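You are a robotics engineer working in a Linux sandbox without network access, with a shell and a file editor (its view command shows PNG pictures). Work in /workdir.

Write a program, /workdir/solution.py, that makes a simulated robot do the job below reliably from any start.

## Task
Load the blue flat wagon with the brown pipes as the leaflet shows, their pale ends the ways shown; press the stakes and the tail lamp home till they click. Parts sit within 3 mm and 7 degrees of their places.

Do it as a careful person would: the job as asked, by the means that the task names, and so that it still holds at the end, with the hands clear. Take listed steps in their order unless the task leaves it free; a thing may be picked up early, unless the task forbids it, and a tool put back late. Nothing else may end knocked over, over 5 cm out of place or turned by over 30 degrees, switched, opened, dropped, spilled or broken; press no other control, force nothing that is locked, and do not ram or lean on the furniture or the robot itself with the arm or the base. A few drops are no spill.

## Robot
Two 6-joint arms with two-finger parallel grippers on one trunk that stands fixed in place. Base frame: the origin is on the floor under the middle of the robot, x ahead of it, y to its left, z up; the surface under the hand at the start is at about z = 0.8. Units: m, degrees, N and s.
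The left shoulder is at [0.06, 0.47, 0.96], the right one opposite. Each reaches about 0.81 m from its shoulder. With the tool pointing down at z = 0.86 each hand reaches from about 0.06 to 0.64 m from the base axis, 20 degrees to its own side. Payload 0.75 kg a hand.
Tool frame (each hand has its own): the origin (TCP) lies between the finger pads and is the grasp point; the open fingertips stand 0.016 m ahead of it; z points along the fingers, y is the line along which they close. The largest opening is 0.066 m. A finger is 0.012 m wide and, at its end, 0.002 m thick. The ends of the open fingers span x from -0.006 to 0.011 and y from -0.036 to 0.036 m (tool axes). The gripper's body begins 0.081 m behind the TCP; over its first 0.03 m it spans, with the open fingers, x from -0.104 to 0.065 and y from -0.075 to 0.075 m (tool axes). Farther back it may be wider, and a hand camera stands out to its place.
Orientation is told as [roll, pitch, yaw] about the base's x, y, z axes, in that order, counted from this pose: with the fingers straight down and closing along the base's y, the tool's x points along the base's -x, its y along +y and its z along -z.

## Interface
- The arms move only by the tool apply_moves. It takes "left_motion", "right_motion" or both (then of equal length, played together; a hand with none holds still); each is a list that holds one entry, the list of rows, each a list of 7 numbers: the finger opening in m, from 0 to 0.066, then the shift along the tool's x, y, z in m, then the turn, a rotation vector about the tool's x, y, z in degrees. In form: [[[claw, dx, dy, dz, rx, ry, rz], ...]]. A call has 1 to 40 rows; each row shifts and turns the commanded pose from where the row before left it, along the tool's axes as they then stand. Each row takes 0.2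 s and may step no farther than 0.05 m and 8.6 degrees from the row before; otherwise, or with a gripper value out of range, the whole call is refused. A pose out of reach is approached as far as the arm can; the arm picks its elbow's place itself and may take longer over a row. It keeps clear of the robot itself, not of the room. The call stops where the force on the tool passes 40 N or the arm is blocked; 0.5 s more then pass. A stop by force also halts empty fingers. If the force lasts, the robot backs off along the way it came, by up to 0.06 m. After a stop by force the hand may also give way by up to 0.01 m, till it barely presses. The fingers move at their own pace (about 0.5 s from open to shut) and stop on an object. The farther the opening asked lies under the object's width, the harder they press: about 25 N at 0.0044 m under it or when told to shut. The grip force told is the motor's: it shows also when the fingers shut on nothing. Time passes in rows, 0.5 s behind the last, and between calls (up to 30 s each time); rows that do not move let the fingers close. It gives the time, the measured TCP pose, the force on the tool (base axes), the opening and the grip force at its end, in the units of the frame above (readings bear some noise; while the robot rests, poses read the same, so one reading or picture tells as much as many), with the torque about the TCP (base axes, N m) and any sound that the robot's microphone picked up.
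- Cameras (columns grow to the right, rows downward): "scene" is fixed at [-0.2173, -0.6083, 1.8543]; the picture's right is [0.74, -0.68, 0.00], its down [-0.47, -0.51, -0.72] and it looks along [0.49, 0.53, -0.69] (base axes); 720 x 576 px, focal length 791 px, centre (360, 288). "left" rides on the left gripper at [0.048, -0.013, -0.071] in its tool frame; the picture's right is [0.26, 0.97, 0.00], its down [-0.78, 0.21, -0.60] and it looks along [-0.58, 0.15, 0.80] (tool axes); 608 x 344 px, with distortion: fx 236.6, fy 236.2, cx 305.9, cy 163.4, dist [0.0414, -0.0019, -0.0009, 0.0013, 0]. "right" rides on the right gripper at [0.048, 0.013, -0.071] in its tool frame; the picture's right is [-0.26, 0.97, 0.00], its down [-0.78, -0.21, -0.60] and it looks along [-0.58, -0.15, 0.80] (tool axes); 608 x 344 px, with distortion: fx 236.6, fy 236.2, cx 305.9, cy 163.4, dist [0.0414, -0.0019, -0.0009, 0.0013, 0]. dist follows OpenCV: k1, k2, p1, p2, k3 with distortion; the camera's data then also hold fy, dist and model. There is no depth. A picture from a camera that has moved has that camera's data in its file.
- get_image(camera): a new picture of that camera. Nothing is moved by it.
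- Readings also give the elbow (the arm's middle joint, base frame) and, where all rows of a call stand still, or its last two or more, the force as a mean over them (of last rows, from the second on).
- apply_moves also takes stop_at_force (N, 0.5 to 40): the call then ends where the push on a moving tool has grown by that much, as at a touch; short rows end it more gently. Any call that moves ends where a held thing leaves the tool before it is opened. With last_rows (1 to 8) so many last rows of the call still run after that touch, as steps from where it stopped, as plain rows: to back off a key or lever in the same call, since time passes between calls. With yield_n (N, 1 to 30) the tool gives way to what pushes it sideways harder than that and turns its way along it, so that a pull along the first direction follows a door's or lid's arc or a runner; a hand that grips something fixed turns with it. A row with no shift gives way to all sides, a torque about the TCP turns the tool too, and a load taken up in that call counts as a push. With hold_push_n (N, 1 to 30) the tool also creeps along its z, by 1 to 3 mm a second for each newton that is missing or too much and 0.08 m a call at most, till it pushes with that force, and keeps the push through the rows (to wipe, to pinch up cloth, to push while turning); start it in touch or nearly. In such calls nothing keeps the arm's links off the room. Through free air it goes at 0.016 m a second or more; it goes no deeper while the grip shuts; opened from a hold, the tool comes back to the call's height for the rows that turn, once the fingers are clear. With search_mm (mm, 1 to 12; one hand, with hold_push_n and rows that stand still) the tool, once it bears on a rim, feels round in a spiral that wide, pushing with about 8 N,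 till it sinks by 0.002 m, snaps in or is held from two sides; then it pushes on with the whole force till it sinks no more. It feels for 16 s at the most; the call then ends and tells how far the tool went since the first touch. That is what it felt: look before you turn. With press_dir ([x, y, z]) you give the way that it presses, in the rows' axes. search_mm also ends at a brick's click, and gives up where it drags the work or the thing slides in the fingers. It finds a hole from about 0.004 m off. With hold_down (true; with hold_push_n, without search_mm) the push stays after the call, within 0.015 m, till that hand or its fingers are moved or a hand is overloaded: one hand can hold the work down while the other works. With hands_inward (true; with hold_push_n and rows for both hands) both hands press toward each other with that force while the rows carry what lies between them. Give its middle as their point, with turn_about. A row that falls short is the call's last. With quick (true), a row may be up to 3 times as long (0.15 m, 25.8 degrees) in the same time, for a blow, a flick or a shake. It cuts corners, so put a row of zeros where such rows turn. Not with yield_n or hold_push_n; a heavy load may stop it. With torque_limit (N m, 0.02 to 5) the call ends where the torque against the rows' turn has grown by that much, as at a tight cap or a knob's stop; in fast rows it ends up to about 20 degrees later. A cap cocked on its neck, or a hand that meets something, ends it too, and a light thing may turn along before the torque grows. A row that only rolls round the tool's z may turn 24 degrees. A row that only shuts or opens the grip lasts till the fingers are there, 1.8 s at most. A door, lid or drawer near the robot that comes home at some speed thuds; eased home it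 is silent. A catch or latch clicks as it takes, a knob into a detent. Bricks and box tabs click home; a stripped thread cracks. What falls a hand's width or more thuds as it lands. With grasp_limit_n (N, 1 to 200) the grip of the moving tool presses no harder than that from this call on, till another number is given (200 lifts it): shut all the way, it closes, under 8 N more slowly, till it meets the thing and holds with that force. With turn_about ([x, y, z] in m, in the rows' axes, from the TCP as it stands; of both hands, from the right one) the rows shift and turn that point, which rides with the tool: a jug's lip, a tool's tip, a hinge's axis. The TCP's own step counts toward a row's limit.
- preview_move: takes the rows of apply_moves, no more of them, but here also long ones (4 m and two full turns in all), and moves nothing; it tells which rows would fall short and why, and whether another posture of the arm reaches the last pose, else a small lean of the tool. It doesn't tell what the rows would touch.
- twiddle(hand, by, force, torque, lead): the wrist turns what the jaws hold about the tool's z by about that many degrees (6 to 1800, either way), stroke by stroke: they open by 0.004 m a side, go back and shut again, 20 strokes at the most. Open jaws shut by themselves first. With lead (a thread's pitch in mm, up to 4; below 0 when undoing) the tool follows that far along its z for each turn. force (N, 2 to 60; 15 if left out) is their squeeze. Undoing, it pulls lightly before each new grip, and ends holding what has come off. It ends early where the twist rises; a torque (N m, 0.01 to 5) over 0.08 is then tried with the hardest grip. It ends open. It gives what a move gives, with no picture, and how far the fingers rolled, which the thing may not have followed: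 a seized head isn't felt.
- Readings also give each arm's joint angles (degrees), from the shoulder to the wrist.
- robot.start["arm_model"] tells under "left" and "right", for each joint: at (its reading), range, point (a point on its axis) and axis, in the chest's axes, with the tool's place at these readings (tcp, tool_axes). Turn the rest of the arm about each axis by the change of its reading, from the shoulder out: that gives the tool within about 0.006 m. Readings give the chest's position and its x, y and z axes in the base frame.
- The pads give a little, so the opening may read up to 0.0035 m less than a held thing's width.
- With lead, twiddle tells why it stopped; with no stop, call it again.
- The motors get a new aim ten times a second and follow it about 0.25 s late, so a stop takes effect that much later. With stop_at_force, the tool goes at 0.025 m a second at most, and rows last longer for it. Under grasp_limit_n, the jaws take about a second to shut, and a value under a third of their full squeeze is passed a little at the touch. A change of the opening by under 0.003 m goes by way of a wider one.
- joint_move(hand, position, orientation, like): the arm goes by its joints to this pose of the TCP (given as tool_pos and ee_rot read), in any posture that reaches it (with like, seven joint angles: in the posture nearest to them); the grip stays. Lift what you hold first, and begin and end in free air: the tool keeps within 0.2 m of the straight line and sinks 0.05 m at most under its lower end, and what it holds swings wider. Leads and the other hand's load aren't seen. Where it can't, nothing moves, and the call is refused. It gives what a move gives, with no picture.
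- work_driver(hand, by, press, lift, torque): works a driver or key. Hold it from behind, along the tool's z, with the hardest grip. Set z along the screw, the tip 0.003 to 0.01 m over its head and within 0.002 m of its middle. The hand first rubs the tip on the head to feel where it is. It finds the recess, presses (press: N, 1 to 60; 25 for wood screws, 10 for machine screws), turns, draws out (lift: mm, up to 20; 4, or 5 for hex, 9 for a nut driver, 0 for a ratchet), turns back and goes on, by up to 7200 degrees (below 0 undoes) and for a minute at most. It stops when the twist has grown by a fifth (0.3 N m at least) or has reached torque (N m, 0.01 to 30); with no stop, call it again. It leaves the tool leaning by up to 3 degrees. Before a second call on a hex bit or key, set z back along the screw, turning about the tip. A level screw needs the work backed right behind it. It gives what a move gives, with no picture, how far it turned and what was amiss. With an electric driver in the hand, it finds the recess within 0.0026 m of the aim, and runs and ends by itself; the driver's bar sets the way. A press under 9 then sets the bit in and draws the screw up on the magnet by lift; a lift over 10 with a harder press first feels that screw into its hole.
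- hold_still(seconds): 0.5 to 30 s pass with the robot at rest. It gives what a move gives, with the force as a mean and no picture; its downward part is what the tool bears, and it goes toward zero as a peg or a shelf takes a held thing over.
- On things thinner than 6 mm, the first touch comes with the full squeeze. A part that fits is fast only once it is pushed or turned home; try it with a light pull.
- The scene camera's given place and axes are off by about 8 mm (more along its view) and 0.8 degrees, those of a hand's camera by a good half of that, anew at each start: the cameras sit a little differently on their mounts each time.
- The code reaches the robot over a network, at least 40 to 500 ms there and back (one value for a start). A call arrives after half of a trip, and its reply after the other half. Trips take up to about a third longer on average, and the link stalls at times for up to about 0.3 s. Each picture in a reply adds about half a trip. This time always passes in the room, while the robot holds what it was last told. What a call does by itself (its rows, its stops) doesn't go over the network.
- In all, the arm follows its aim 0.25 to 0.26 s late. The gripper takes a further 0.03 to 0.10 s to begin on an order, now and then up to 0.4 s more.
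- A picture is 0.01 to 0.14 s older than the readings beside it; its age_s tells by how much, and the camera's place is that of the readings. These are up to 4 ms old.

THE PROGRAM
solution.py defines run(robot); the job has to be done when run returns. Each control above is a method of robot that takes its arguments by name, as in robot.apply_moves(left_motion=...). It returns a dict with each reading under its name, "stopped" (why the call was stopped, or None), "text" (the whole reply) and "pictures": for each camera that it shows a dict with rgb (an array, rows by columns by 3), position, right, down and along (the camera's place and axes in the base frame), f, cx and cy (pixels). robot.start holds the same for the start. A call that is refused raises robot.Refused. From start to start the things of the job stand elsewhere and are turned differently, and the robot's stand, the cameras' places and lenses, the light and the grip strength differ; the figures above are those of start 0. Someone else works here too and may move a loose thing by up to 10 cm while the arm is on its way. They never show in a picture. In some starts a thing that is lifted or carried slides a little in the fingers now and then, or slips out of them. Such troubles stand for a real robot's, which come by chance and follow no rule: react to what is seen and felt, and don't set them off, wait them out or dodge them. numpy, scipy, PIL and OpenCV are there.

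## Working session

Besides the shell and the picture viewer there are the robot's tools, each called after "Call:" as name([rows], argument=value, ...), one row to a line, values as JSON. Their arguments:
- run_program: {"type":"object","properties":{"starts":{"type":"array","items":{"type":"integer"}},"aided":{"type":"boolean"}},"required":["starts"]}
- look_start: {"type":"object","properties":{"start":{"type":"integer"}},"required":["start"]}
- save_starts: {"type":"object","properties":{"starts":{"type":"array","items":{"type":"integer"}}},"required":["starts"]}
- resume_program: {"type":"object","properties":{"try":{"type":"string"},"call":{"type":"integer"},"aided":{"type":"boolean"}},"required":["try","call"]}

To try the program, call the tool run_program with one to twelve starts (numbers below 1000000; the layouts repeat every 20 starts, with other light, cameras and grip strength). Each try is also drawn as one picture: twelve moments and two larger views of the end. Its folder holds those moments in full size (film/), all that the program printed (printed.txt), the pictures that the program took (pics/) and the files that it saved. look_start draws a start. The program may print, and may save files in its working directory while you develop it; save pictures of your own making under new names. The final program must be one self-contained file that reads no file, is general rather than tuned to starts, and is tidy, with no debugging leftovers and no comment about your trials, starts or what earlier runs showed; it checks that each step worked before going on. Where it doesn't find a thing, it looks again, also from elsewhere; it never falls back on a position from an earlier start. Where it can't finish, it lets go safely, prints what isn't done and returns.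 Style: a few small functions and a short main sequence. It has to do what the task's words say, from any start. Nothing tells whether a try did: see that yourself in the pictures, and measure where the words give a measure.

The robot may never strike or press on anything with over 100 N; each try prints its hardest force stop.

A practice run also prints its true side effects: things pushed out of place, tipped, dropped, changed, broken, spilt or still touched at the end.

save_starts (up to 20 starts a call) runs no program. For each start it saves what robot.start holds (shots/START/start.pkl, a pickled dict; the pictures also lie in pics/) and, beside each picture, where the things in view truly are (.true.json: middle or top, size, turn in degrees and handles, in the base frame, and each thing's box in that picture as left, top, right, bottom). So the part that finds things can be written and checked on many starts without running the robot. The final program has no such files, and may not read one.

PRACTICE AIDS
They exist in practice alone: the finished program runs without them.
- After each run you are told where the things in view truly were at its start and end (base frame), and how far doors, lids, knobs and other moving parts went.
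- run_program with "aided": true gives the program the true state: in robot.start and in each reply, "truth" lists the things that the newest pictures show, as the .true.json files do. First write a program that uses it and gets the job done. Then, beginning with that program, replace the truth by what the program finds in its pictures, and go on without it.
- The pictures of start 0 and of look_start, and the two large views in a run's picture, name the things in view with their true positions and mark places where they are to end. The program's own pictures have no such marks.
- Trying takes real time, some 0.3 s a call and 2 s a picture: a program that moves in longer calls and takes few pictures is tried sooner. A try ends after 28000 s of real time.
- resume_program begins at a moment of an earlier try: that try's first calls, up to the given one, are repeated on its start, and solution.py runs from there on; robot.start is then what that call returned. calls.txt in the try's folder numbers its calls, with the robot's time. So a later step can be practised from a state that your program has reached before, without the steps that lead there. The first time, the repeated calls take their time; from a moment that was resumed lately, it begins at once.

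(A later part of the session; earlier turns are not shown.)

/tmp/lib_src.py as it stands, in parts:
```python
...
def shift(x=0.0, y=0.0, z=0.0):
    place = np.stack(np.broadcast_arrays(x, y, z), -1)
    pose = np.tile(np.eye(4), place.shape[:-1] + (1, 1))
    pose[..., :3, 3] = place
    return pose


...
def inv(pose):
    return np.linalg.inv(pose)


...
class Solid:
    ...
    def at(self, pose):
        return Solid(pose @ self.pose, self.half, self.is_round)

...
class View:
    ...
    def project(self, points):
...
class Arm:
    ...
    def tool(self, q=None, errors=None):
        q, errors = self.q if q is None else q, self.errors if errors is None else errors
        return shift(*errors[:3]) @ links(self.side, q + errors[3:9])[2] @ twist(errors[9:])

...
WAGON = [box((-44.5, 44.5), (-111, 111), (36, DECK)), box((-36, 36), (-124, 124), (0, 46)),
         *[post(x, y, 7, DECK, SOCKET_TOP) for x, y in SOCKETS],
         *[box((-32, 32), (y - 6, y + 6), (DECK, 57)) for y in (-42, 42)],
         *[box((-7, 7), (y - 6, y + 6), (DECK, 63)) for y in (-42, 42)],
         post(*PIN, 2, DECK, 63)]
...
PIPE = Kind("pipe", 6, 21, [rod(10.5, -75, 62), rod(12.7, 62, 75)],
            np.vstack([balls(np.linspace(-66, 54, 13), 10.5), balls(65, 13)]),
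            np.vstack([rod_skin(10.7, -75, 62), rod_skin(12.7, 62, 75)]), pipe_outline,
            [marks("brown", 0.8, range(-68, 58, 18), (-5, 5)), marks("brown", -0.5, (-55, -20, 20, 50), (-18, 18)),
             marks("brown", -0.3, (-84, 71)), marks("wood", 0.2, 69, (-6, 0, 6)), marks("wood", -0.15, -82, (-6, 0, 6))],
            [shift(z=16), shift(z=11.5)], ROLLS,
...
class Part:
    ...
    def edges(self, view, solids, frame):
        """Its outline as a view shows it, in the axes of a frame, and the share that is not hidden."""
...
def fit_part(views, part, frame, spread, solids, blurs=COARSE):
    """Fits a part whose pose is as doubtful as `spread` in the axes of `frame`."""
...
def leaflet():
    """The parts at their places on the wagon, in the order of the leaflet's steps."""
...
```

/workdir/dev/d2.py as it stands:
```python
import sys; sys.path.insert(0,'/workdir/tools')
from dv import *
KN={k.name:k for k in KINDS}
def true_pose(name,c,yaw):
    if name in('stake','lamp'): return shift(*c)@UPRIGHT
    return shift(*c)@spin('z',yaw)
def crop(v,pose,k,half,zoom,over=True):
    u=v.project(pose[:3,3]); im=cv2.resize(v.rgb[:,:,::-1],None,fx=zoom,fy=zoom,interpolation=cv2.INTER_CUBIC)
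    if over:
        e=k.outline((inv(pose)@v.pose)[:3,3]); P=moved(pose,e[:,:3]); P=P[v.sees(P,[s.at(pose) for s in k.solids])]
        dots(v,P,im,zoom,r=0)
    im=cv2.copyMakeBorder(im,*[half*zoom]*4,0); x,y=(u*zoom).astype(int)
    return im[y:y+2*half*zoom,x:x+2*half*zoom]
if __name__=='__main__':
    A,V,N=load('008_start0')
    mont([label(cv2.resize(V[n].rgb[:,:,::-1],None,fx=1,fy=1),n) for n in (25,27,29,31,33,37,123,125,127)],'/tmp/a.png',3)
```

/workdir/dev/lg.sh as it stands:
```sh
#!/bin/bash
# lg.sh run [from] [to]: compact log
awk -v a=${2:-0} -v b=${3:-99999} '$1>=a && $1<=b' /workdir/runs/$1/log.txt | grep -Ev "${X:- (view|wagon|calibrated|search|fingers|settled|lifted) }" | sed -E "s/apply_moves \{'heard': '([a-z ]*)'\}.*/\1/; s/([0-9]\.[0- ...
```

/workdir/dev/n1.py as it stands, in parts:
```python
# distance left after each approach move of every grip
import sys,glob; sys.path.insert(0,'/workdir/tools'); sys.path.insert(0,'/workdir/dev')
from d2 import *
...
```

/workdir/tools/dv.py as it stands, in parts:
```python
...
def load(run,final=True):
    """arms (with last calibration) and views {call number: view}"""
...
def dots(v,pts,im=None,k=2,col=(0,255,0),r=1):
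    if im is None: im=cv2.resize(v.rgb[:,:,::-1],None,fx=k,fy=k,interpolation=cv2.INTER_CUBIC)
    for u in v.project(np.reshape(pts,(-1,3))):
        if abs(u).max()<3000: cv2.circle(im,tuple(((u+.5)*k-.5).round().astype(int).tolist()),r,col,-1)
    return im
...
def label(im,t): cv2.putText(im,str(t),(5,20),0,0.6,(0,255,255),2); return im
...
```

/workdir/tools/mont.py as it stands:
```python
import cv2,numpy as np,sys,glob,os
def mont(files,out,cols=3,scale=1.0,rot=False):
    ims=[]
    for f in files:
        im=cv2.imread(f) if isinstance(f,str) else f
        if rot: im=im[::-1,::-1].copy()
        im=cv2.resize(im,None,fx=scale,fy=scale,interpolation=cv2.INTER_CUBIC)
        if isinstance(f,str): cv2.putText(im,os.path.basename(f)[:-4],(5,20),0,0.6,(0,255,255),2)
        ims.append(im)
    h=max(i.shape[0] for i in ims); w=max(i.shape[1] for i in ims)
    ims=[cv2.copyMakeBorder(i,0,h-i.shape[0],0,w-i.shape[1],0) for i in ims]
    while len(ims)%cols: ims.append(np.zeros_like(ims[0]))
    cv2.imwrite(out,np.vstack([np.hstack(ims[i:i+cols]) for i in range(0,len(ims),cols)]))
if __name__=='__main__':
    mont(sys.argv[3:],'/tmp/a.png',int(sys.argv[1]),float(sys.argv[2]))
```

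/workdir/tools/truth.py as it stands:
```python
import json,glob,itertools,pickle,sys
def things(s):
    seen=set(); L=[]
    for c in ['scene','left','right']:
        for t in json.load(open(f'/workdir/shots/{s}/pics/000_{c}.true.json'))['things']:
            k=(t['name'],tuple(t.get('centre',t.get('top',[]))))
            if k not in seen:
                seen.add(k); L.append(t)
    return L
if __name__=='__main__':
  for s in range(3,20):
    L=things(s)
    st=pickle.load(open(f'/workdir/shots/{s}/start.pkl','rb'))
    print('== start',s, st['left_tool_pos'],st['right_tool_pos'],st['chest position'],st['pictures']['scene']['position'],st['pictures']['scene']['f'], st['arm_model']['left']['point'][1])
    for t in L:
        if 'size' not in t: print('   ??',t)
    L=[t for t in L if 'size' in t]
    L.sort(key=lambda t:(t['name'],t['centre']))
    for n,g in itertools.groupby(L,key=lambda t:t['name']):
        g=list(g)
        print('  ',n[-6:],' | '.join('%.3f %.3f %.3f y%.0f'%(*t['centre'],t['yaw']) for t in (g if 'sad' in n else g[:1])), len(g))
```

View /tmp/a.png

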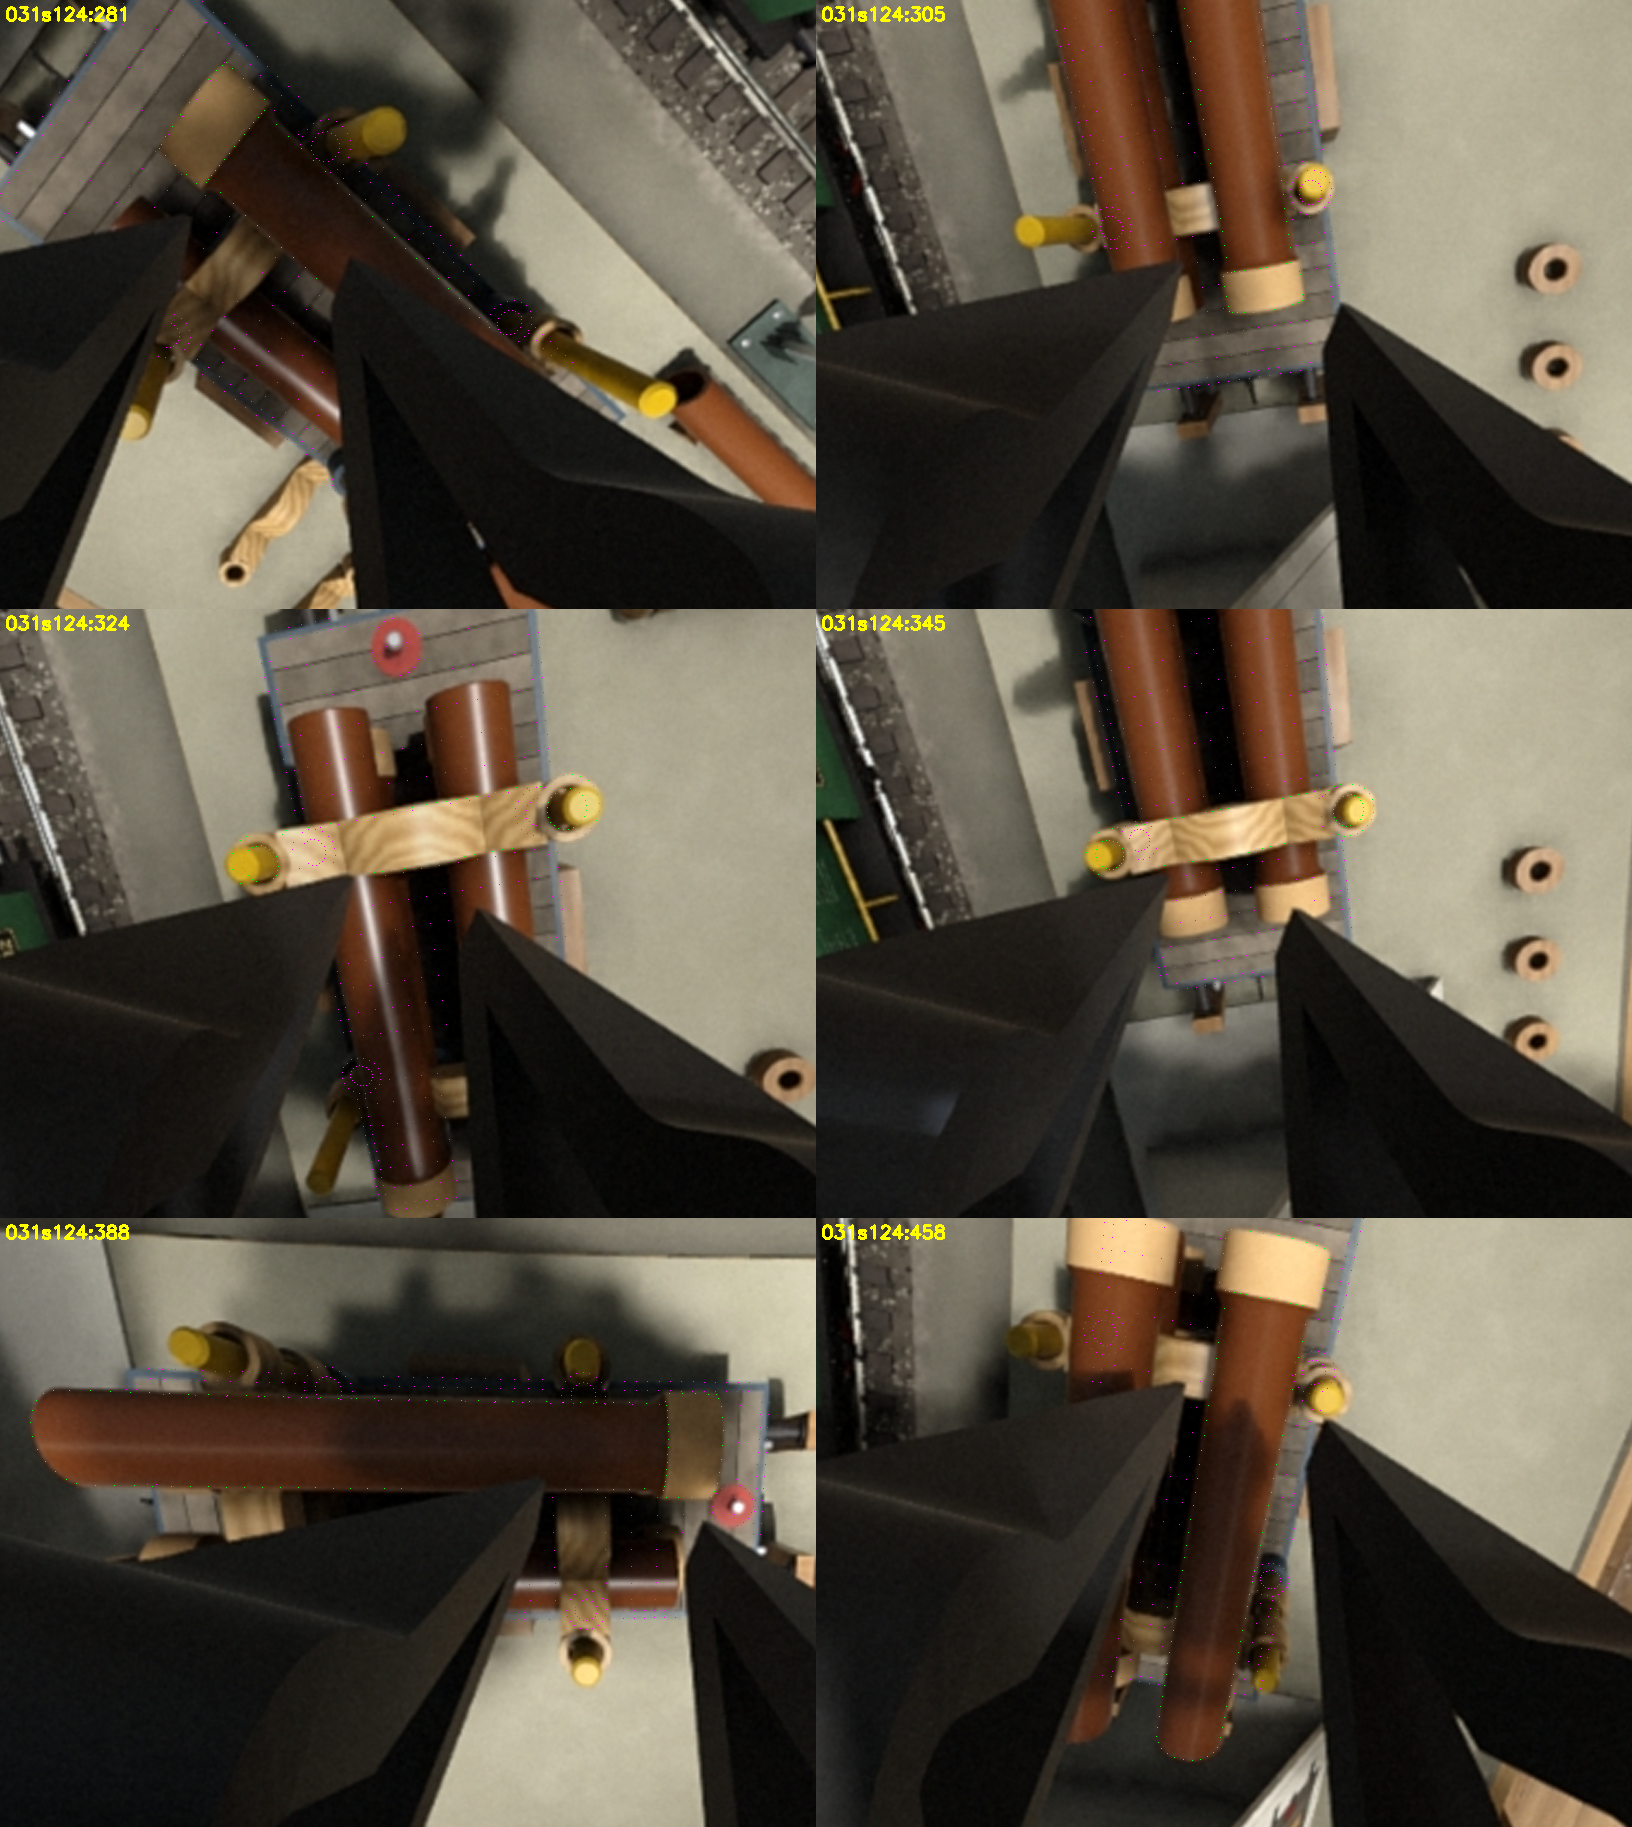

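```bash
cd /workdir; cat > dev/r1.py <<'EOF'
# r1.py run step from to: position along the wagon of a loaded pipe in each picture
import sys; sys.path.insert(0,'/workdir/tools'); sys.path.insert(0,'/workdir/dev')
from d2 import *
run=sys.argv[1].replace('s','_start'); A,V,N=load(run); steps=leaflet(); k=int(sys.argv[2]); O={r[1]:r for r in N if r[0]=='overlay'}
for n in sorted(V):
    if not int(sys.argv[3])<=n<=int(sys.argv[4]) or n not in O or O[n][4] is None: continue
    v=V[n]; v.pose=v.pose0; W=O[n][4]; held=Part(KN[O[n][2]],O[n][3]).solids()
    solids=[s.at(W) for s in WAGON+[s for p in steps[:int(sys.argv[5])] if p is not steps[k] for s in p.solids()]]+held
    fits=[fit_part([v],Part(PIPE,W@shift(y=y)@steps[k].pose),shift(*(W@steps[k].pose)[:3,3]),(1,3,1,1,1,1),solids) for y in (-6,-3,0,3,6)]
    print(n,O[n][2],[(round((inv(W)@f.pose)[1,3],1),round(f.merit)) for f in fits],round(fits[0].seen,2))
EOF
python dev/r1.py 031s124 9 300 460 12; W=140 dev/lg.sh 031_start124 366 412
```

```text
305 pipe [(np.float64(0.5), 29), (np.float64(0.5), 29), (np.float64(0.5), 29), (np.float64(0.5), 29), (np.float64(0.5), 29)] 0.59
315 saddle [(np.float64(-0.9), 9), (np.float64(-0.5), 9), (np.float64(0.0), 10), (np.float64(0.6), 10), (np.float64(1.0), 10)] 0.44
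317 saddle [(np.float64(0.7), 14), (np.float64(0.7), 13), (np.float64(0.7), 13), (np.float64(0.8), 13), (np.float64(0.9), 13)] 0.5
324 saddle [(np.float64(1.0), 14), (np.float64(1.0), 14), (np.float64(1.1), 14), (np.float64(1.1), 13), (np.float64(1.1), 13)] 0.31
336 saddle [(np.float64(0.3), 20), (np.float64(0.4), 20), (np.float64(0.4), 20), (np.float64(0.4), 20), (np.float64(0.5), 20)] 0.48
338 saddle [(np.float64(0.2), 19), (np.float64(0.3), 19), (np.float64(0.3), 19), (np.float64(0.3), 20), (np.float64(0.4), 20)] 0.55
345 saddle [(np.float64(0.3), 23), (np.float64(0.4), 24), (np.float64(0.4), 23), (np.float64(0.4), 23), (np.float64(0.4), 24)] 0.55
366 pipe [(np.float64(-6.0), 0), (np.float64(-3.0), 0), (np.float64(-0.0), 0), (np.float64(3.0), 0), (np.float64(6.0), 0)] 0.0
379 pipe [(np.float64(-6.0), 9), (np.float64(-3.0), 10), (np.float64(-0.0), 10), (np.float64(3.0), 10), (np.float64(6.0), 9)] 0.22
381 pipe [(np.float64(-6.0), 9), (np.float64(-3.0), 9), (np.float64(-0.0), 8), (np.float64(3.0), 9), (np.float64(6.0), 9)] 0.2
388 pipe [(np.float64(-6.0), 4), (np.float64(-3.0), 4), (np.float64(-0.0), 5), (np.float64(5.7), 7), (np.float64(5.7), 7)] 0.15
400 pipe [(np.float64(-6.0), 9), (np.float64(-3.0), 8), (np.float64(-0.0), 8), (np.float64(3.0), 9), (np.float64(6.0), 9)] 0.27
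402 pipe [(np.float64(-6.0), 4), (np.float64(-3.0), 5), (np.float64(-0.0), 5), (np.float64(3.0), 4), (np.float64(6.0), 4)] 0.19
411 pipe [(np.float64(-6.5), 3), (np.float64(-3.0), 4), (np.float64(0.0), 3), (np.float64(3.0), 4), (np.float64(6.0), 4)] 0.2
433 lamp [(np.float64(-6.8), -6), (np.float64(-8.2), -6), (np.float64(5.0), -6), (np.float64(5.1), -6), (np.float64(5.3), -6)] 0.36
445 lamp [(np.float64(-1.0), -8), (np.float64(-0.1), -9), (np.float64(1.5), -8), (np.float64(4.1), -9), (np.float64(7.2), -7)] 0.28
447 lamp [(np.float64(-6.0), -5), (np.float64(-3.8), -7), (np.float64(-1.9), -5), (np.float64(3.0), -6), (np.float64(6.0), -8)] 0.2
456 pipe [(np.float64(-5.4), -2), (np.float64(-5.3), -2), (np.float64(-5.3), -2), (np.float64(11.0), 2), (np.float64(11.4), 3)] 0.42
458 pipe [(np.float64(-4.2), 12), (np.float64(-4.2), 12), (np.float64(4.8), 13), (np.float64(11.1), 13), (np.float64(12.4), 13)] 0.42
366 local [-.24 .45 .07 -.12 .05 -.12] 60.44 .44
366 inspect right pipe [16.25 -.26 .28] [-11.58 1.19 .1] .73 .55
366 plan pipe left 1.56 True [0 0 0] [-153.75 -64.26 11.78] [19 0 120.8] [-0 1 -0]
370 before pipe [.02 -1.24 .06] .72 .75
376 gripped 20.9 2 [.08 -.39 -1.33] [2.9 -2.9 -.3]
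379 inhand [-.11 -2.07 .72] .53 42.16 18.46 slid [-2.47 -1.73 1.58] .54 42.56 18.86
379 local [-.08 -.39 -1.03 .02 -.28 -.31] 37.85 .51
380 lower [20] [1.12 .68 20.2] [5.7 -6 .4]
381 inhand [.35 -.85 -1.07] .53 41.08 17.68 slid [.93 -1.12 -1.1] .53 41.82 18.12
381 local [-.06 -.32 -1.12 -.02 -.2 -.21] 33.96 .45
382 lower [6] [-.99 1.06 5] [-3 4 0]
383 lower [-.5] [.09 -.04 2.27] [.2 -.1 2.6]
388 local [.24 -.52 -.68 .12 -.27 -.18] 149.25 .53
388 inspect left pipe [.31 .71 .61] [.1 0 -0] .69 .92
388 plan pipe right 4.85 True [13.37 0 -3.76] [-43.65 -224.08 12.76] [-19 0 120.8] [0 1 0]
392 before pipe [-.87 4.41 .2] .71 .79
397 gripped 20.9 1 [-.5 .64 -1.09] [-.1 -.9 4.4]
400 inhand [1.02 -3.37 1] .49 38.8 15.1 slid [1.34 -4.96 1.31] .51 40.52 16.82
400 local [.54 .35 -1.05 .06 -.09 -.23] 68.04 .56
401 lower [20] [-2.48 .94 18.23] [1.2 2.3 1.5]
402 inhand [.84 -2.9 .41] .49 42.04 16.54 slid [1.17 -4.11 .79] .5 42.7 16.9
402 local [.68 -.68 .54 .05 -.61 -.08] 73.55 .57
403 lower [6] [-2 1.54 7.82] [-.6 -.4 2.2]
404 lower [-.5] [-.32 1.05 1.61] [-.7 .4 1.6]
405 slide -1.05 [-.37 .23 1.12] [5.3 9.2 -.8]
411 local [.61 -.29 -.58 .28 -.31 .11] 121.86 .53
411 inspect left pipe [.77 .24 .08] [-.58 0 -.1] .7 .75
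411 plan lamp left 5.73 False [1.5 0 0] [-135.65 359.04 13.58] [-128 -36 12] [-0 1 0]
```

```bash
cd /workdir; W=170 X=" (wagon|calibrated|search|fingers|settled|pinch) " dev/lg.sh 031_start124 346 379; ls runs/031_start124 runs/031_start124/film; sed -n 347,352p runs/031_start124/calls.txt | cut -c1-200
```

```text
348 view right [-177.92 -75.22 200.86] [.26 -.13 -.96]
348 spot 0 280
351 view right [7.07 -303.45 203.09] [-.1 .35 -.93]
351 before pipe [1.18 1 .43] .64 1
357 gripped 24.3 2 [.02 -.15 .49] [2.7 2.1 0]
358 way out [16.85 -14.16 0 0 -0 -15.12] .9 6.07 [5.71 13.5 12.14 13.82 15.11 12.87] [-3.77 9.92 18.11 21.87 21.87 21.87]
359 lifted 23.2 [.7 1.2 -3]
361 lower [10 -.5] [-.76 -.44 3.25] [1.2 2.8 10.9]
366 view right [-174.51 -123.23 159.51] [-.02 .34 -.94]
366 local [-.24 .45 .07 -.12 .05 -.12] 60.44 .44
366 inspect right pipe [16.25 -.26 .28] [-11.58 1.19 .1] .73 .55
366 plan pipe left 1.56 True [0 0 0] [-153.75 -64.26 11.78] [19 0 120.8] [-0 1 -0]
370 view left [-154.38 -19.52 178.72] [.04 -.59 -.8]
370 before pipe [.02 -1.24 .06] .72 .75
376 gripped 20.9 2 [.08 -.39 -1.33] [2.9 -2.9 -.3]
377 lifted 20.9 [-.1 -.4 -2.2]
379 view left [-20.54 43.91 215.13] [.48 -.57 -.67]
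379 inhand [-.11 -2.07 .72] .53 42.16 18.46 slid [-2.47 -1.73 1.58] .54 42.56 18.86
379 local [-.08 -.39 -1.03 .02 -.28 -.31] 37.85 .51
runs/031_start124:
calls.txt
film
film.png
log.txt
notes.pkl
pics
printed.txt
solution.py

runs/031_start124/film:
00_0s.png
01_32s.png
02_83s.png
03_118s.png
04_184s.png
05_232s.png
06_328s.png
07_422s.png
08_585s.png
09_734s.png
10_1000s.png
11_1054s.png
347 809.7 s apply_moves
348 809.8 s get_image
349 814.9 s apply_moves
350 816.3 s apply_moves
351 816.4 s get_image
352 817.9 s apply_moves
```

```bash
cd /workdir; cat > dev/r2.py <<'EOF'
# r2.py run step n...: crops round the ends of a loaded part with its nominal outline
import sys; sys.path.insert(0,'/workdir/tools'); sys.path.insert(0,'/workdir/dev')
from d2 import *
run=sys.argv[1].replace('s','_start'); A,V,N=load(run); steps=leaflet(); k=int(sys.argv[2]); ims=[]
for n in map(int,sys.argv[3:]):
    v=V[n]; v.pose=v.pose0; z=2.6
    im=cv2.resize(v.rgb[:,:,::-1],None,fx=z,fy=z,interpolation=cv2.INTER_CUBIC)
    for p in (steps[k],steps[k-1]): dots(v,p.edges(v,[],np.eye(4))[0][:,:3],im,z,r=1)
    c=v.project(steps[k].pose[:3,3]); x,y=int(np.clip(c[0],150,458)),int(np.clip(c[1],115,229))
    ims.append(label(im[int((y-115)*z):int((y-115)*z)+598,int((x-150)*z):int((x-150)*z)+780].copy(),n))
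mont(ims,'/tmp/a.png',2)
EOF
python dev/r2.py 031s124 9 348 351 366 370 379 381
```

```text
(no output)
```

View /tmp/a.png

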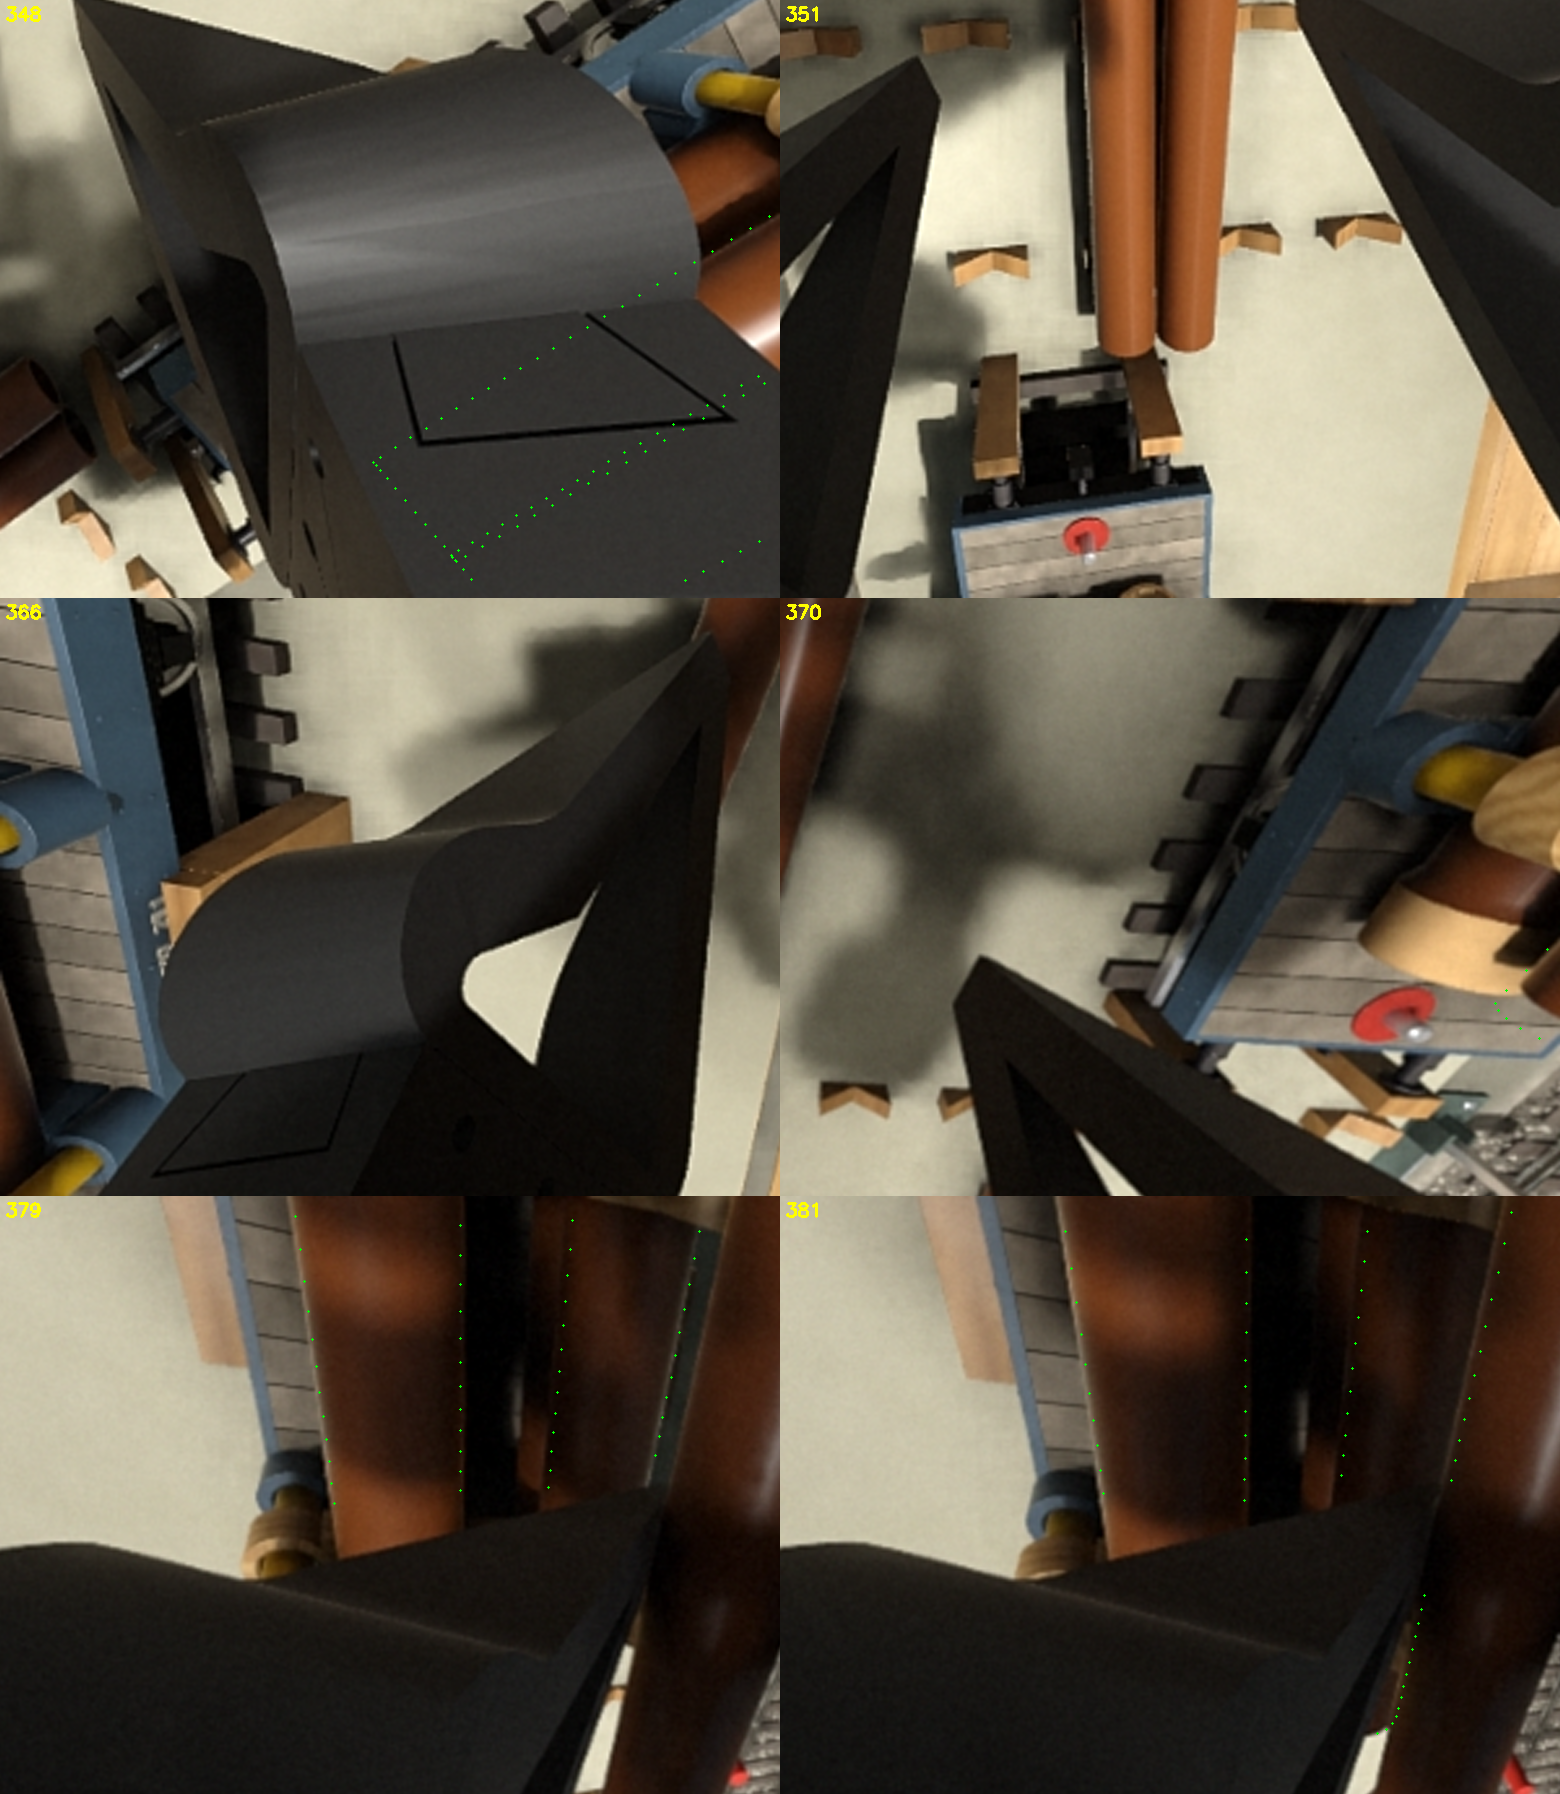

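```bash
cd /workdir; cat tools/dv.py | head -60; python - <<'EOF'
import sys; sys.path.insert(0,'/workdir/tools'); sys.path.insert(0,'/workdir/dev')
from d2 import *
A,V,N=load('031_start124'); on=False; arm=A['right']; F=[]
for r in N:
    if r[0]=='view' and r[2]['n']==345: on=True
    if r[0]=='view' and r[2]['n']==370: break
    if on and r[0]=='follow' and r[1]=='right':
        T=arm.tool(r[4]); print(T[:3,3].round(), T[:3,2].round(2), T[:3,0].round(2), r[4].round(), r[6]); F.append(r[4])
    elif on: print(r[0])
pickle.dump(F,open('/tmp/F.pkl','wb'))
EOF
```

```text
import sys,pickle,glob,os,time
sys.path.insert(0,'/workdir/tools')
from mont import mont
src=''.join(open(f).read() for f in sorted(glob.glob('/workdir/src/[a-w]_*.py')))
def note(*a): pass
exec(compile(src,'/tmp/lib_src.py','exec')); open('/tmp/lib_src.py','w').write(src)
np.set_printoptions(suppress=True,linewidth=200,precision=2)
Wm={0:(.492,.096),1:(.492,.096),4:(.492,.096),6:(.492,.096),7:(.492,.096),12:(.492,.096),18:(.492,.096),2:(.542,.146),15:(.542,.146),3:(.442,.096),5:(.442,.096),9:(.442,.096),10:(.442,.096),16:(.442,.096),8:(.542,.196),11:(.592,.096),13:(.542,.096),14:(.442,.146),19:(.442,.146),17:(.492,.146)}
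def origin(s): return np.r_[Wm[s%20],.814]*1000
def notes(run):
    out=[]; f=open(f'/workdir/runs/{run}/notes.pkl','rb')
    while True:
        try: out.append(pickle.load(f))
        except EOFError: return out
class Stub:
    def __init__(s,n): s.start=pickle.load(open(f'/workdir/shots/{n%20}/start.pkl','rb'))
def mkview(d):
    v=View(d,d['q'],d['width']); v.pose=d['pose']; v.n=d['n']; v.truth=d['truth']; return v
def load(run,final=True):
    """arms (with last calibration) and views {call number: view}"""
    s=int(run.split('start')[1]); A={h:Arm(Stub(s),h) for h in('left','right')}; V={}; N=notes(run)
    for r in N:
        if r[0]=='calibrated': A[r[1]].errors=r[2]
        if r[0]=='mount': A[r[1]].mount=r[2]
        if r[0]=='view':
            v=mkview(r[2]); v.arm=r[1]; V[v.n]=v; v.pose0=v.pose
    for v in V.values():
        A[v.arm].locate(v)
        if not final: v.pose=v.pose0
    return A,V,N
def dots(v,pts,im=None,k=2,col=(0,255,0),r=1):
    if im is None: im=cv2.resize(v.rgb[:,:,::-1],None,fx=k,fy=k,interpolation=cv2.INTER_CUBIC)
    for u in v.project(np.reshape(pts,(-1,3))):
        if abs(u).max()<3000: cv2.circle(im,tuple(((u+.5)*k-.5).round().astype(int).tolist()),r,col,-1)
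    return im
def wire(v,solids,im=None,k=2,col=(0,255,0)):
    if im is None: im=cv2.resize(v.rgb[:,:,::-1],None,fx=k,fy=k,interpolation=cv2.INTER_CUBIC)
    for s in solids:
        L=[]; t=np.linspace(-1,1,24)
        if s.is_round:
            for z in(-1,1): L.append(np.c_[np.cos(t*np.pi),np.sin(t*np.pi),t*0+z])
            for a,b in((1,0),(0,1),(-1,0),(0,-1)): L.append(np.c_[t*0+a,t*0+b,t])
        else:
            for i in range(3):
                for a in(-1,1):
                    for b in(-1,1): L.append(np.roll(np.c_[t,t*0+a,t*0+b],i,1))
        for l in L:
            P=moved(s.pose,l*s.half); c=(P-v.pose[:3,3])@v.pose[:3,:3]; P=P[(c[:,2]>10)&(norm(c[:,:2])<2*c[:,2])]
            if len(P)>1: cv2.polylines(im,[((v.project(P)+.5)*k-.5).round().astype(np.int32)],False,col,1)
    return im
def label(im,t): cv2.putText(im,str(t),(5,20),0,0.6,(0,255,255),2); return im
from truth import things
def true_parts(s,L=None):
    out=[]
    for t in (L or things(s%20)):
        k=t['name'].split()[-1]
        if k in('pipe','stake','saddle','lamp') and 'centre' in t: out.append((k,np.array(t['centre'])*1000-origin(s),t['yaw']+90*(k=='saddle'),t))
    return out
view
local
inspect
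overlay
pinch
pinch
pinch
pinch
plan
follow
[-154.  -84.  106.] [-0.23  0.28 -0.93] [-0.88  0.36  0.32] [52. 41. 57. 22. 81. 80.] [-4.  -4.6 -0.8]
view
spot
[  -7. -273.  112.] [-0.13 -0.28 -0.95] [ 0.26 -0.94  0.24] [ 37.  55.  29.  -8. 114. -61.] [-7.4 -4.2 -1.8]
view
before
overlay
[ -13. -288.   56.] [-0.13 -0.28 -0.95] [ 0.26 -0.93  0.24] [ 36.  50.  49.  -8.  99. -60.] [ 7.6  5.4 -0.9]
[ -17. -296.   31.] [-0.13 -0.28 -0.95] [ 0.26 -0.94  0.24] [ 35.  49.  56.  -8.  94. -59.] [6.1 4.2 0.1]
[ -17. -298.   28.] [-0.13 -0.28 -0.95] [ 0.26 -0.94  0.24] [ 35.  49.  56.  -8.  93. -59.] [-1.1 -1.3  1.8]
[ -16. -298.   27.] [-0.13 -0.28 -0.95] [ 0.26 -0.93  0.24] [ 35.  49.  56.  -8.  93. -60.] [ 3.9  2.5 -0.6]
gripped
way out
[   2. -312.   75.] [-0.2  -0.24 -0.95] [ 0.01 -0.97  0.25] [ 32.  51.  44.  -5. 106. -50.] [ 0.7  1.2 -3. ]
lifted
[-170. -136.   46.] [ 0.   -0.28 -0.96] [ 0.01 -0.96  0.28] [ 60.  48.  55.  -7.  94. -21.] [-0.5 -0.2  0.3]
[-169. -137.   24.] [ 0.   -0.29 -0.96] [ 0.   -0.96  0.29] [ 60.  49.  57.  -7.  91. -20.] [ 1.2  2.8 10.9]
lower
[-169. -137.   24.] [ 0.   -0.29 -0.96] [ 0.   -0.96  0.29] [ 60.  49.  57.  -7.  91. -21.] [1.4 3.4 2.5]
[-170. -130.   50.] [ 0.   -0.29 -0.96] [ 0.01 -0.96  0.29] [ 61.  49.  51.  -7.  97. -21.] [-3.2 -4.7 -0.9]
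[-178.  -95.   67.] [ 0.09 -0.28 -0.96] [ 0.4  -0.87  0.29] [ 65.  55.  37. -11. 103. -43.] [-2.3 -5.  -0.3]
view
local
inspect
overlay
plan
[-220. -492.  279.] [ 0.05 -0.   -1.  ] [-0.99 -0.14 -0.05] [ 18. -26. 109.   0.  96.  18.] [3.1 1.1 1.8]
follow
```

```bash
cd /workdir; X=" (view|wagon|calibrated|search|fingers|settled|lifted|local|inhand|lower|pinch|rolls|way) " W=135 dev/lg.sh 031_start120 50 760 | grep -v -E "stake|snap" | head -90
```

```text
56 found pipe [-68.31 -225.26 16.95] [0 -1 -0] 0 .86 .72 1
56 found pipe [-21.45 -225.18 16.9] [0 -1 -.01] 0 .85 .7 1
56 found pipe [-162.28 -225.01 16.97] [0 -1 0] 0 .83 .72 1
56 found pipe [-115.46 -225.18 16.9] [-0 -1 -0] 0 .79 .73 1
56 found pipe [25.77 -225.4 16.75] [0 -1 -0] 0 .78 .73 .88
56 found pipe [72.85 -225.61 16.41] [0 -1 -.01] 0 .77 .7 1
56 propped saddle [.01 .03 .17 -3.18 0 .02] 4.56 4.56
56 found saddle [76.17 18.19 6.11] [-.47 .88 -0] .41 .94 .62 1
56 found saddle [52.21 -83.08 5.89] [-.03 1 0] .01 .92 .59 1
56 found saddle [-96.23 -111.88 6.46] [1 -.01 0] .13 .91 .57 1
56 propped saddle [.03 -.06 .38 -5.06 .39 -.17] 9.37 9.37
56 found saddle [-142.93 -54.78 7.15] [1 .09 -.01] 5.28 .84 .6 1
56 found lamp [-130.42 343.47 12.52] [-0 -0 1] 0 .97 .54 1
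56 plan saddle left 18.66 False [-42.13 -1.1 8.73] [76.17 18.19 6.11] [-156 20 6] [-.18 .98 .05]
59 spot 0 222
61 before saddle [1.02 -2.34 .37] .62 1
69 blocked [-2 -.21 -4.3] [2.2 -.8 7.3]
81 found saddle [76.06 18.06 6.23] [-.46 .89 0] .12 .92 .57 .94
81 plan saddle right 37.17 False [-43.81 -.63 8.74] [52.21 -83.08 5.89] [-170 20 6] [.22 -.96 .16]
84 spot 0 222
86 first [-5.42 -.63 -.02] .65 .42
88 before saddle [-5.54 -.72 .01] .64 .42
89 SETBACK the place is out of reach
89 plan saddle right 37.31 False [-45.47 .25 8.5] [46.67 -83.8 5.9] [-170 20 6] [.01 -.99 .11]
91 spot 0 222
94 before saddle [.09 1.21 -.1] .4 .69
94 SETBACK the saddle is not where it was
104 propped saddle [.94 -4.56 -1.9 13.02 -3.91 9.1] 10.69 1.09
104 found saddle [-177.08 -232.44 17.19] [.16 .93 .33] 1.55 .54 .12 .63
104 found saddle [57.92 -83.52 4.96] [.12 .99 0] .07 .54 .41 .87
104 found saddle [52.65 -99.87 21.67] [.11 .88 -.46] 2.13 .52 .2 .77
104 propped saddle [3.09 -3.51 1.21 -3.51 -.46 -3.64] 5.24 6.14
104 found saddle [43.53 -113.83 49.56] [.09 .69 .72] 91.63 .52 .12 .71
104 propped saddle [4.38 -2.41 -2.51 6.89 .91 9.24] 14.78 6.68
104 found saddle [-173.67 -233.81 16.35] [-.04 .96 .27] 2.87 .51 .21 .43
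117 found saddle [51.64 -82.95 5.86] [-.03 1 -0] .03 .49 .37 .66
117 found saddle [-178.76 -213.04 9.44] [.13 .98 .14] 90.67 .42 .45 .31
117 found saddle [-179.45 -195.89 8.64] [.15 .97 .17] 88.72 .41 .42 .23
134 found saddle [51.64 -82.95 5.86] [-.03 1 -0] .03 .49 .37 .66
134 found saddle [-178.76 -213.04 9.44] [.13 .98 .14] 90.67 .42 .45 .31
134 found saddle [-179.45 -195.89 8.64] [.15 .97 .17] 88.72 .41 .42 .23
137 found saddle [51.64 -82.95 5.86] [-.03 1 -0] .03 .49 .37 .66
137 found saddle [-178.76 -213.04 9.44] [.13 .98 .14] 90.67 .42 .45 .31
137 found saddle [-179.45 -195.89 8.64] [.15 .97 .17] 88.72 .41 .42 .23
141 propped saddle [.85 .61 -1.42 -29.92 2.74 -1.24] 22.44 -4.56
141 found saddle [54.84 -95.32 6.08] [.03 1 -0] .01 .48 .16 .79
141 found saddle [-178.76 -213.04 9.44] [.13 .98 .14] 90.67 .42 .45 .31
141 found saddle [-179.45 -195.89 8.64] [.15 .97 .17] 88.72 .41 .42 .23
143 propped saddle [.85 .61 -1.42 -29.92 2.74 -1.24] 22.44 -4.56
143 found saddle [54.84 -95.32 6.08] [.03 1 -0] .01 .48 .16 .79
143 found saddle [-178.76 -213.04 9.44] [.13 .98 .14] 90.67 .42 .45 .31
143 found saddle [-179.45 -195.89 8.64] [.15 .97 .17] 88.72 .41 .42 .23
143 plan saddle left 21.34 False [-40.39 -.55 10.87] [76.06 18.06 6.23] [-156 20 6] [-.13 .99 .03]
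145 spot 0 222
149 propped saddle [.03 -.21 3.22 -4.57 2.91 .33] 3.48 3.48
149 before saddle [.59 -1.9 .28] .61 1
157 blocked [-2.63 -.3 -3.12] [2.9 -1.9 2.5]
171 found saddle [76.48 19.05 6.25] [-.48 .88 0] .12 .96 .66 1
171 found saddle [52.61 -94.46 5.82] [-.07 1 -0] .1 .77 .25 .62
171 propped saddle [-1.62 -.54 -5.23 -.16 7.8 -.42] 10.59 9.09
171 found saddle [51.95 -83.93 20.17] [-.03 .92 .38] 1.53 .61 .32 .65
171 found saddle [51.33 -86.47 51.35] [-.04 .83 .56] 86.74 .55 .25 .89
171 found saddle [-182.6 -68.61 19.21] [.09 .99 .15] 89.61 .54 .29 .68
171 found saddle [51.99 -82.79 5.34] [-.03 1 -.04] 1.12 .48 .47 .62
182 found saddle [52.17 -82.88 5.94] [-.04 1 -0] .08 .86 .57 .76
182 plan saddle left 24.03 False [-38.97 -3.83 6.32] [76.48 19.05 6.25] [-156 20 6] [.57 -.8 -.2]
185 spot 0 222
188 before saddle [-.02 -.03 -.09] .54 .76
193 gripped 15.9 1 [-.71 -.42 .87] [1.4 -1.4 1.1]
194 reply apply_moves {'stopped': 'stopped in row 13 (left hand): the held thing left the tool; the commanded pose is now the measured 
198 SETBACK the left arm was stopped (stopped in row 13 (left hand): the held thing left the tool; the commanded pose is now the measur
207 found saddle [69.11 33.26 6.01] [-.45 .89 0] .08 .93 .61 1
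207 plan saddle right 39.04 False [-45.67 -1.4 7.43] [52.17 -82.88 5.94] [-114 48 6] [-.28 .94 -.21]
210 spot 0 222
213 first [-.36 .46 .09] .72 .59
215 before saddle [-.28 -1.03 .68] .7 .74
223 gripped 13.3 4 [.31 -.8 -.47] [8.7 4.8 -.3]
232 propped saddle [-.53 -5.21 -.25 .99 -3.86 -7.85] 28.34 28.94
232 inspect left saddle [11.73 -3.07 -.28] [8.34 -6.04 3.92] .63 .68
232 plan saddle left 33.26 False [-38.62 -3.93 6.58] [69.11 33.26 6.01] [-156 6 6] [.62 -.77 -.18]
234 spot 0 222
237 before saddle [.64 -.45 -.59] .5 .7
241 gripped 14.8 0 [1.41 -.73 1.54] [2.5 -1.6 3.8]
245 SETBACK the saddle could only be drawn aside
254 found saddle [76.36 51.92 6.25] [-.65 .76 -0] .26 .96 .6 1
254 plan saddle left 11.74 False [-39.93 .78 7.65] [76.36 51.92 6.25] [-156 6 6] [-.08 -.99 .12]
256 spot 0 222
259 first [-.09 .79 .05] .66 .5
261 before saddle [-.14 .32 .09] .59 1
267 gripped 13.8 2 [.2 -.71 -.57] [3.2 -2 3.2]
```

```bash
cd /workdir; n=$(grep -m1 "SETBACK the left arm" runs/031_start128/log.txt | cut -d' ' -f1); X=" (wagon|calibrated|search|fingers|settled|lifted|local|rolls) " W=150 dev/lg.sh 031_start128 $((n-22)) $((n+25))
```

```text
482 lower [20] [.61 -.02 20.11] [.7 -.6 1.3]
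483 view left [-44.56 53.65 201.53] [.29 -.71 -.64]
483 inhand [-.03 -1.95 .36] .46 34.24 11.74 slid [2.22 -3.02 .04] .48 35.43 13.23
484 lower [6] [.51 -.29 6.29] [.8 .1 1.6]
485 lower [-.5] [1.75 -.29 .49] [1.9 -1.2 4.7]
490 view left [-20.09 -39.8 270.95] [-.25 -.2 -.95]
490 inspect left pipe [.97 1.6 .31] [.16 0 -.04] .64 .7
490 plan lamp left 10.31 False [1.5 0 0] [-162.89 323.12 11.57] [-128 -36 12] [-0 1 0]
492 view left [-112.44 -37.26 240.95] [-.29 -.18 -.94]
492 spot 0 50
495 view left [-201.4 302.17 179.62] [.54 .27 -.8]
495 propped lamp [2.42 -.04 .18 .31 -10.71 -3.29] 7.23 7.23
495 before lamp [.55 .93 2.33] .76 1
500 reply apply_moves {'stopped': 'stopped in row 1 (left hand): the force on the tool passed its limit at 40 N (the readings are from after the stop)
501 reply joint_move {'stops so far': '1, the hardest at 40 N'} ['stops so far: 1, the hardest at 40 N']
502 reply apply_moves {'stops so far': '1, the hardest at 40 N'} ['stops so far: 1, the hardest at 40 N']
503 reply apply_moves {'stops so far': '1, the hardest at 40 N'} ['stops so far: 1, the hardest at 40 N']
504 reply apply_moves {'stops so far': '1, the hardest at 40 N'} ['stops so far: 1, the hardest at 40 N']
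504 SETBACK the left arm was stopped (stopped in row 1 (left hand): the force on the tool passed its limit at 40 N (the readings are from after the st
505 reply apply_moves {'stops so far': '1, the hardest at 40 N'} ['stops so far: 1, the hardest at 40 N']
506 view left [-149.46 332.29 230.05] [.34 .07 -.94]
507 reply apply_moves {'stops so far': '1, the hardest at 40 N'} ['stops so far: 1, the hardest at 40 N']
508 view left [-149.18 207.37 228.95] [.34 -.1 -.94]
509 reply apply_moves {'stops so far': '1, the hardest at 40 N'} ['stops so far: 1, the hardest at 40 N']
510 view left [-148.73 456.92 229.84] [.31 .14 -.94]
511 reply apply_moves {'stops so far': '1, the hardest at 40 N'} ['stops so far: 1, the hardest at 40 N']
512 view left [-74.34 141.45 229.02] [.15 -.24 -.96]
512 found lamp [-161.5 326.82 11.8] [0 -0 1] 0 1.1 .58 1
512 plan lamp left 11.76 False [1.33 0 -.9] [-161.5 326.82 11.8] [-170 -64 12] [-0 1 0]
513 reply apply_moves {'stops so far': '1, the hardest at 40 N'} ['stops so far: 1, the hardest at 40 N']
514 view left [-170.38 -50.73 201.05] [-.01 -.35 -.94]
514 spot 0 50
515 reply apply_moves {'stops so far': '1, the hardest at 40 N'} ['stops so far: 1, the hardest at 40 N']
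516 reply apply_moves {'stops so far': '1, the hardest at 40 N'} ['stops so far: 1, the hardest at 40 N']
517 reply apply_moves {'stops so far': '1, the hardest at 40 N'} ['stops so far: 1, the hardest at 40 N']
518 view left [-140.21 340.02 182.37] [-0 .29 -.96]
518 before lamp [-1.18 .07 -.05] .72 1
519 reply apply_moves {'stops so far': '1, the hardest at 40 N'} ['stops so far: 1, the hardest at 40 N']
520 reply apply_moves {'stops so far': '1, the hardest at 40 N'} ['stops so far: 1, the hardest at 40 N']
521 reply apply_moves {'stops so far': '1, the hardest at 40 N'} ['stops so far: 1, the hardest at 40 N']
522 reply apply_moves {'stops so far': '1, the hardest at 40 N'} ['stops so far: 1, the hardest at 40 N']
523 reply apply_moves {'stops so far': '1, the hardest at 40 N'} ['stops so far: 1, the hardest at 40 N']
523 gripped 12.6 1 [.37 .15 -.12] [-.2 -.3 1.4]
524 reply apply_moves {'stops so far': '1, the hardest at 40 N'} ['stops so far: 1, the hardest at 40 N']
525 reply apply_moves {'stops so far': '1, the hardest at 40 N'} ['stops so far: 1, the hardest at 40 N']
526 reply apply_moves {'stops so far': '1, the hardest at 40 N'} ['stops so far: 1, the hardest at 40 N']
527 reply apply_moves {'stops so far': '1, the hardest at 40 N'} ['stops so far: 1, the hardest at 40 N']
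527 lower [10 -.5] [.26 .82 1.76] [1 -2.4 6.6]
528 reply apply_moves {'stops so far': '1, the hardest at 40 N'} ['stops so far: 1, the hardest at 40 N']
529 reply apply_moves {'stops so far': '1, the hardest at 40 N'} ['stops so far: 1, the hardest at 40 N']
```

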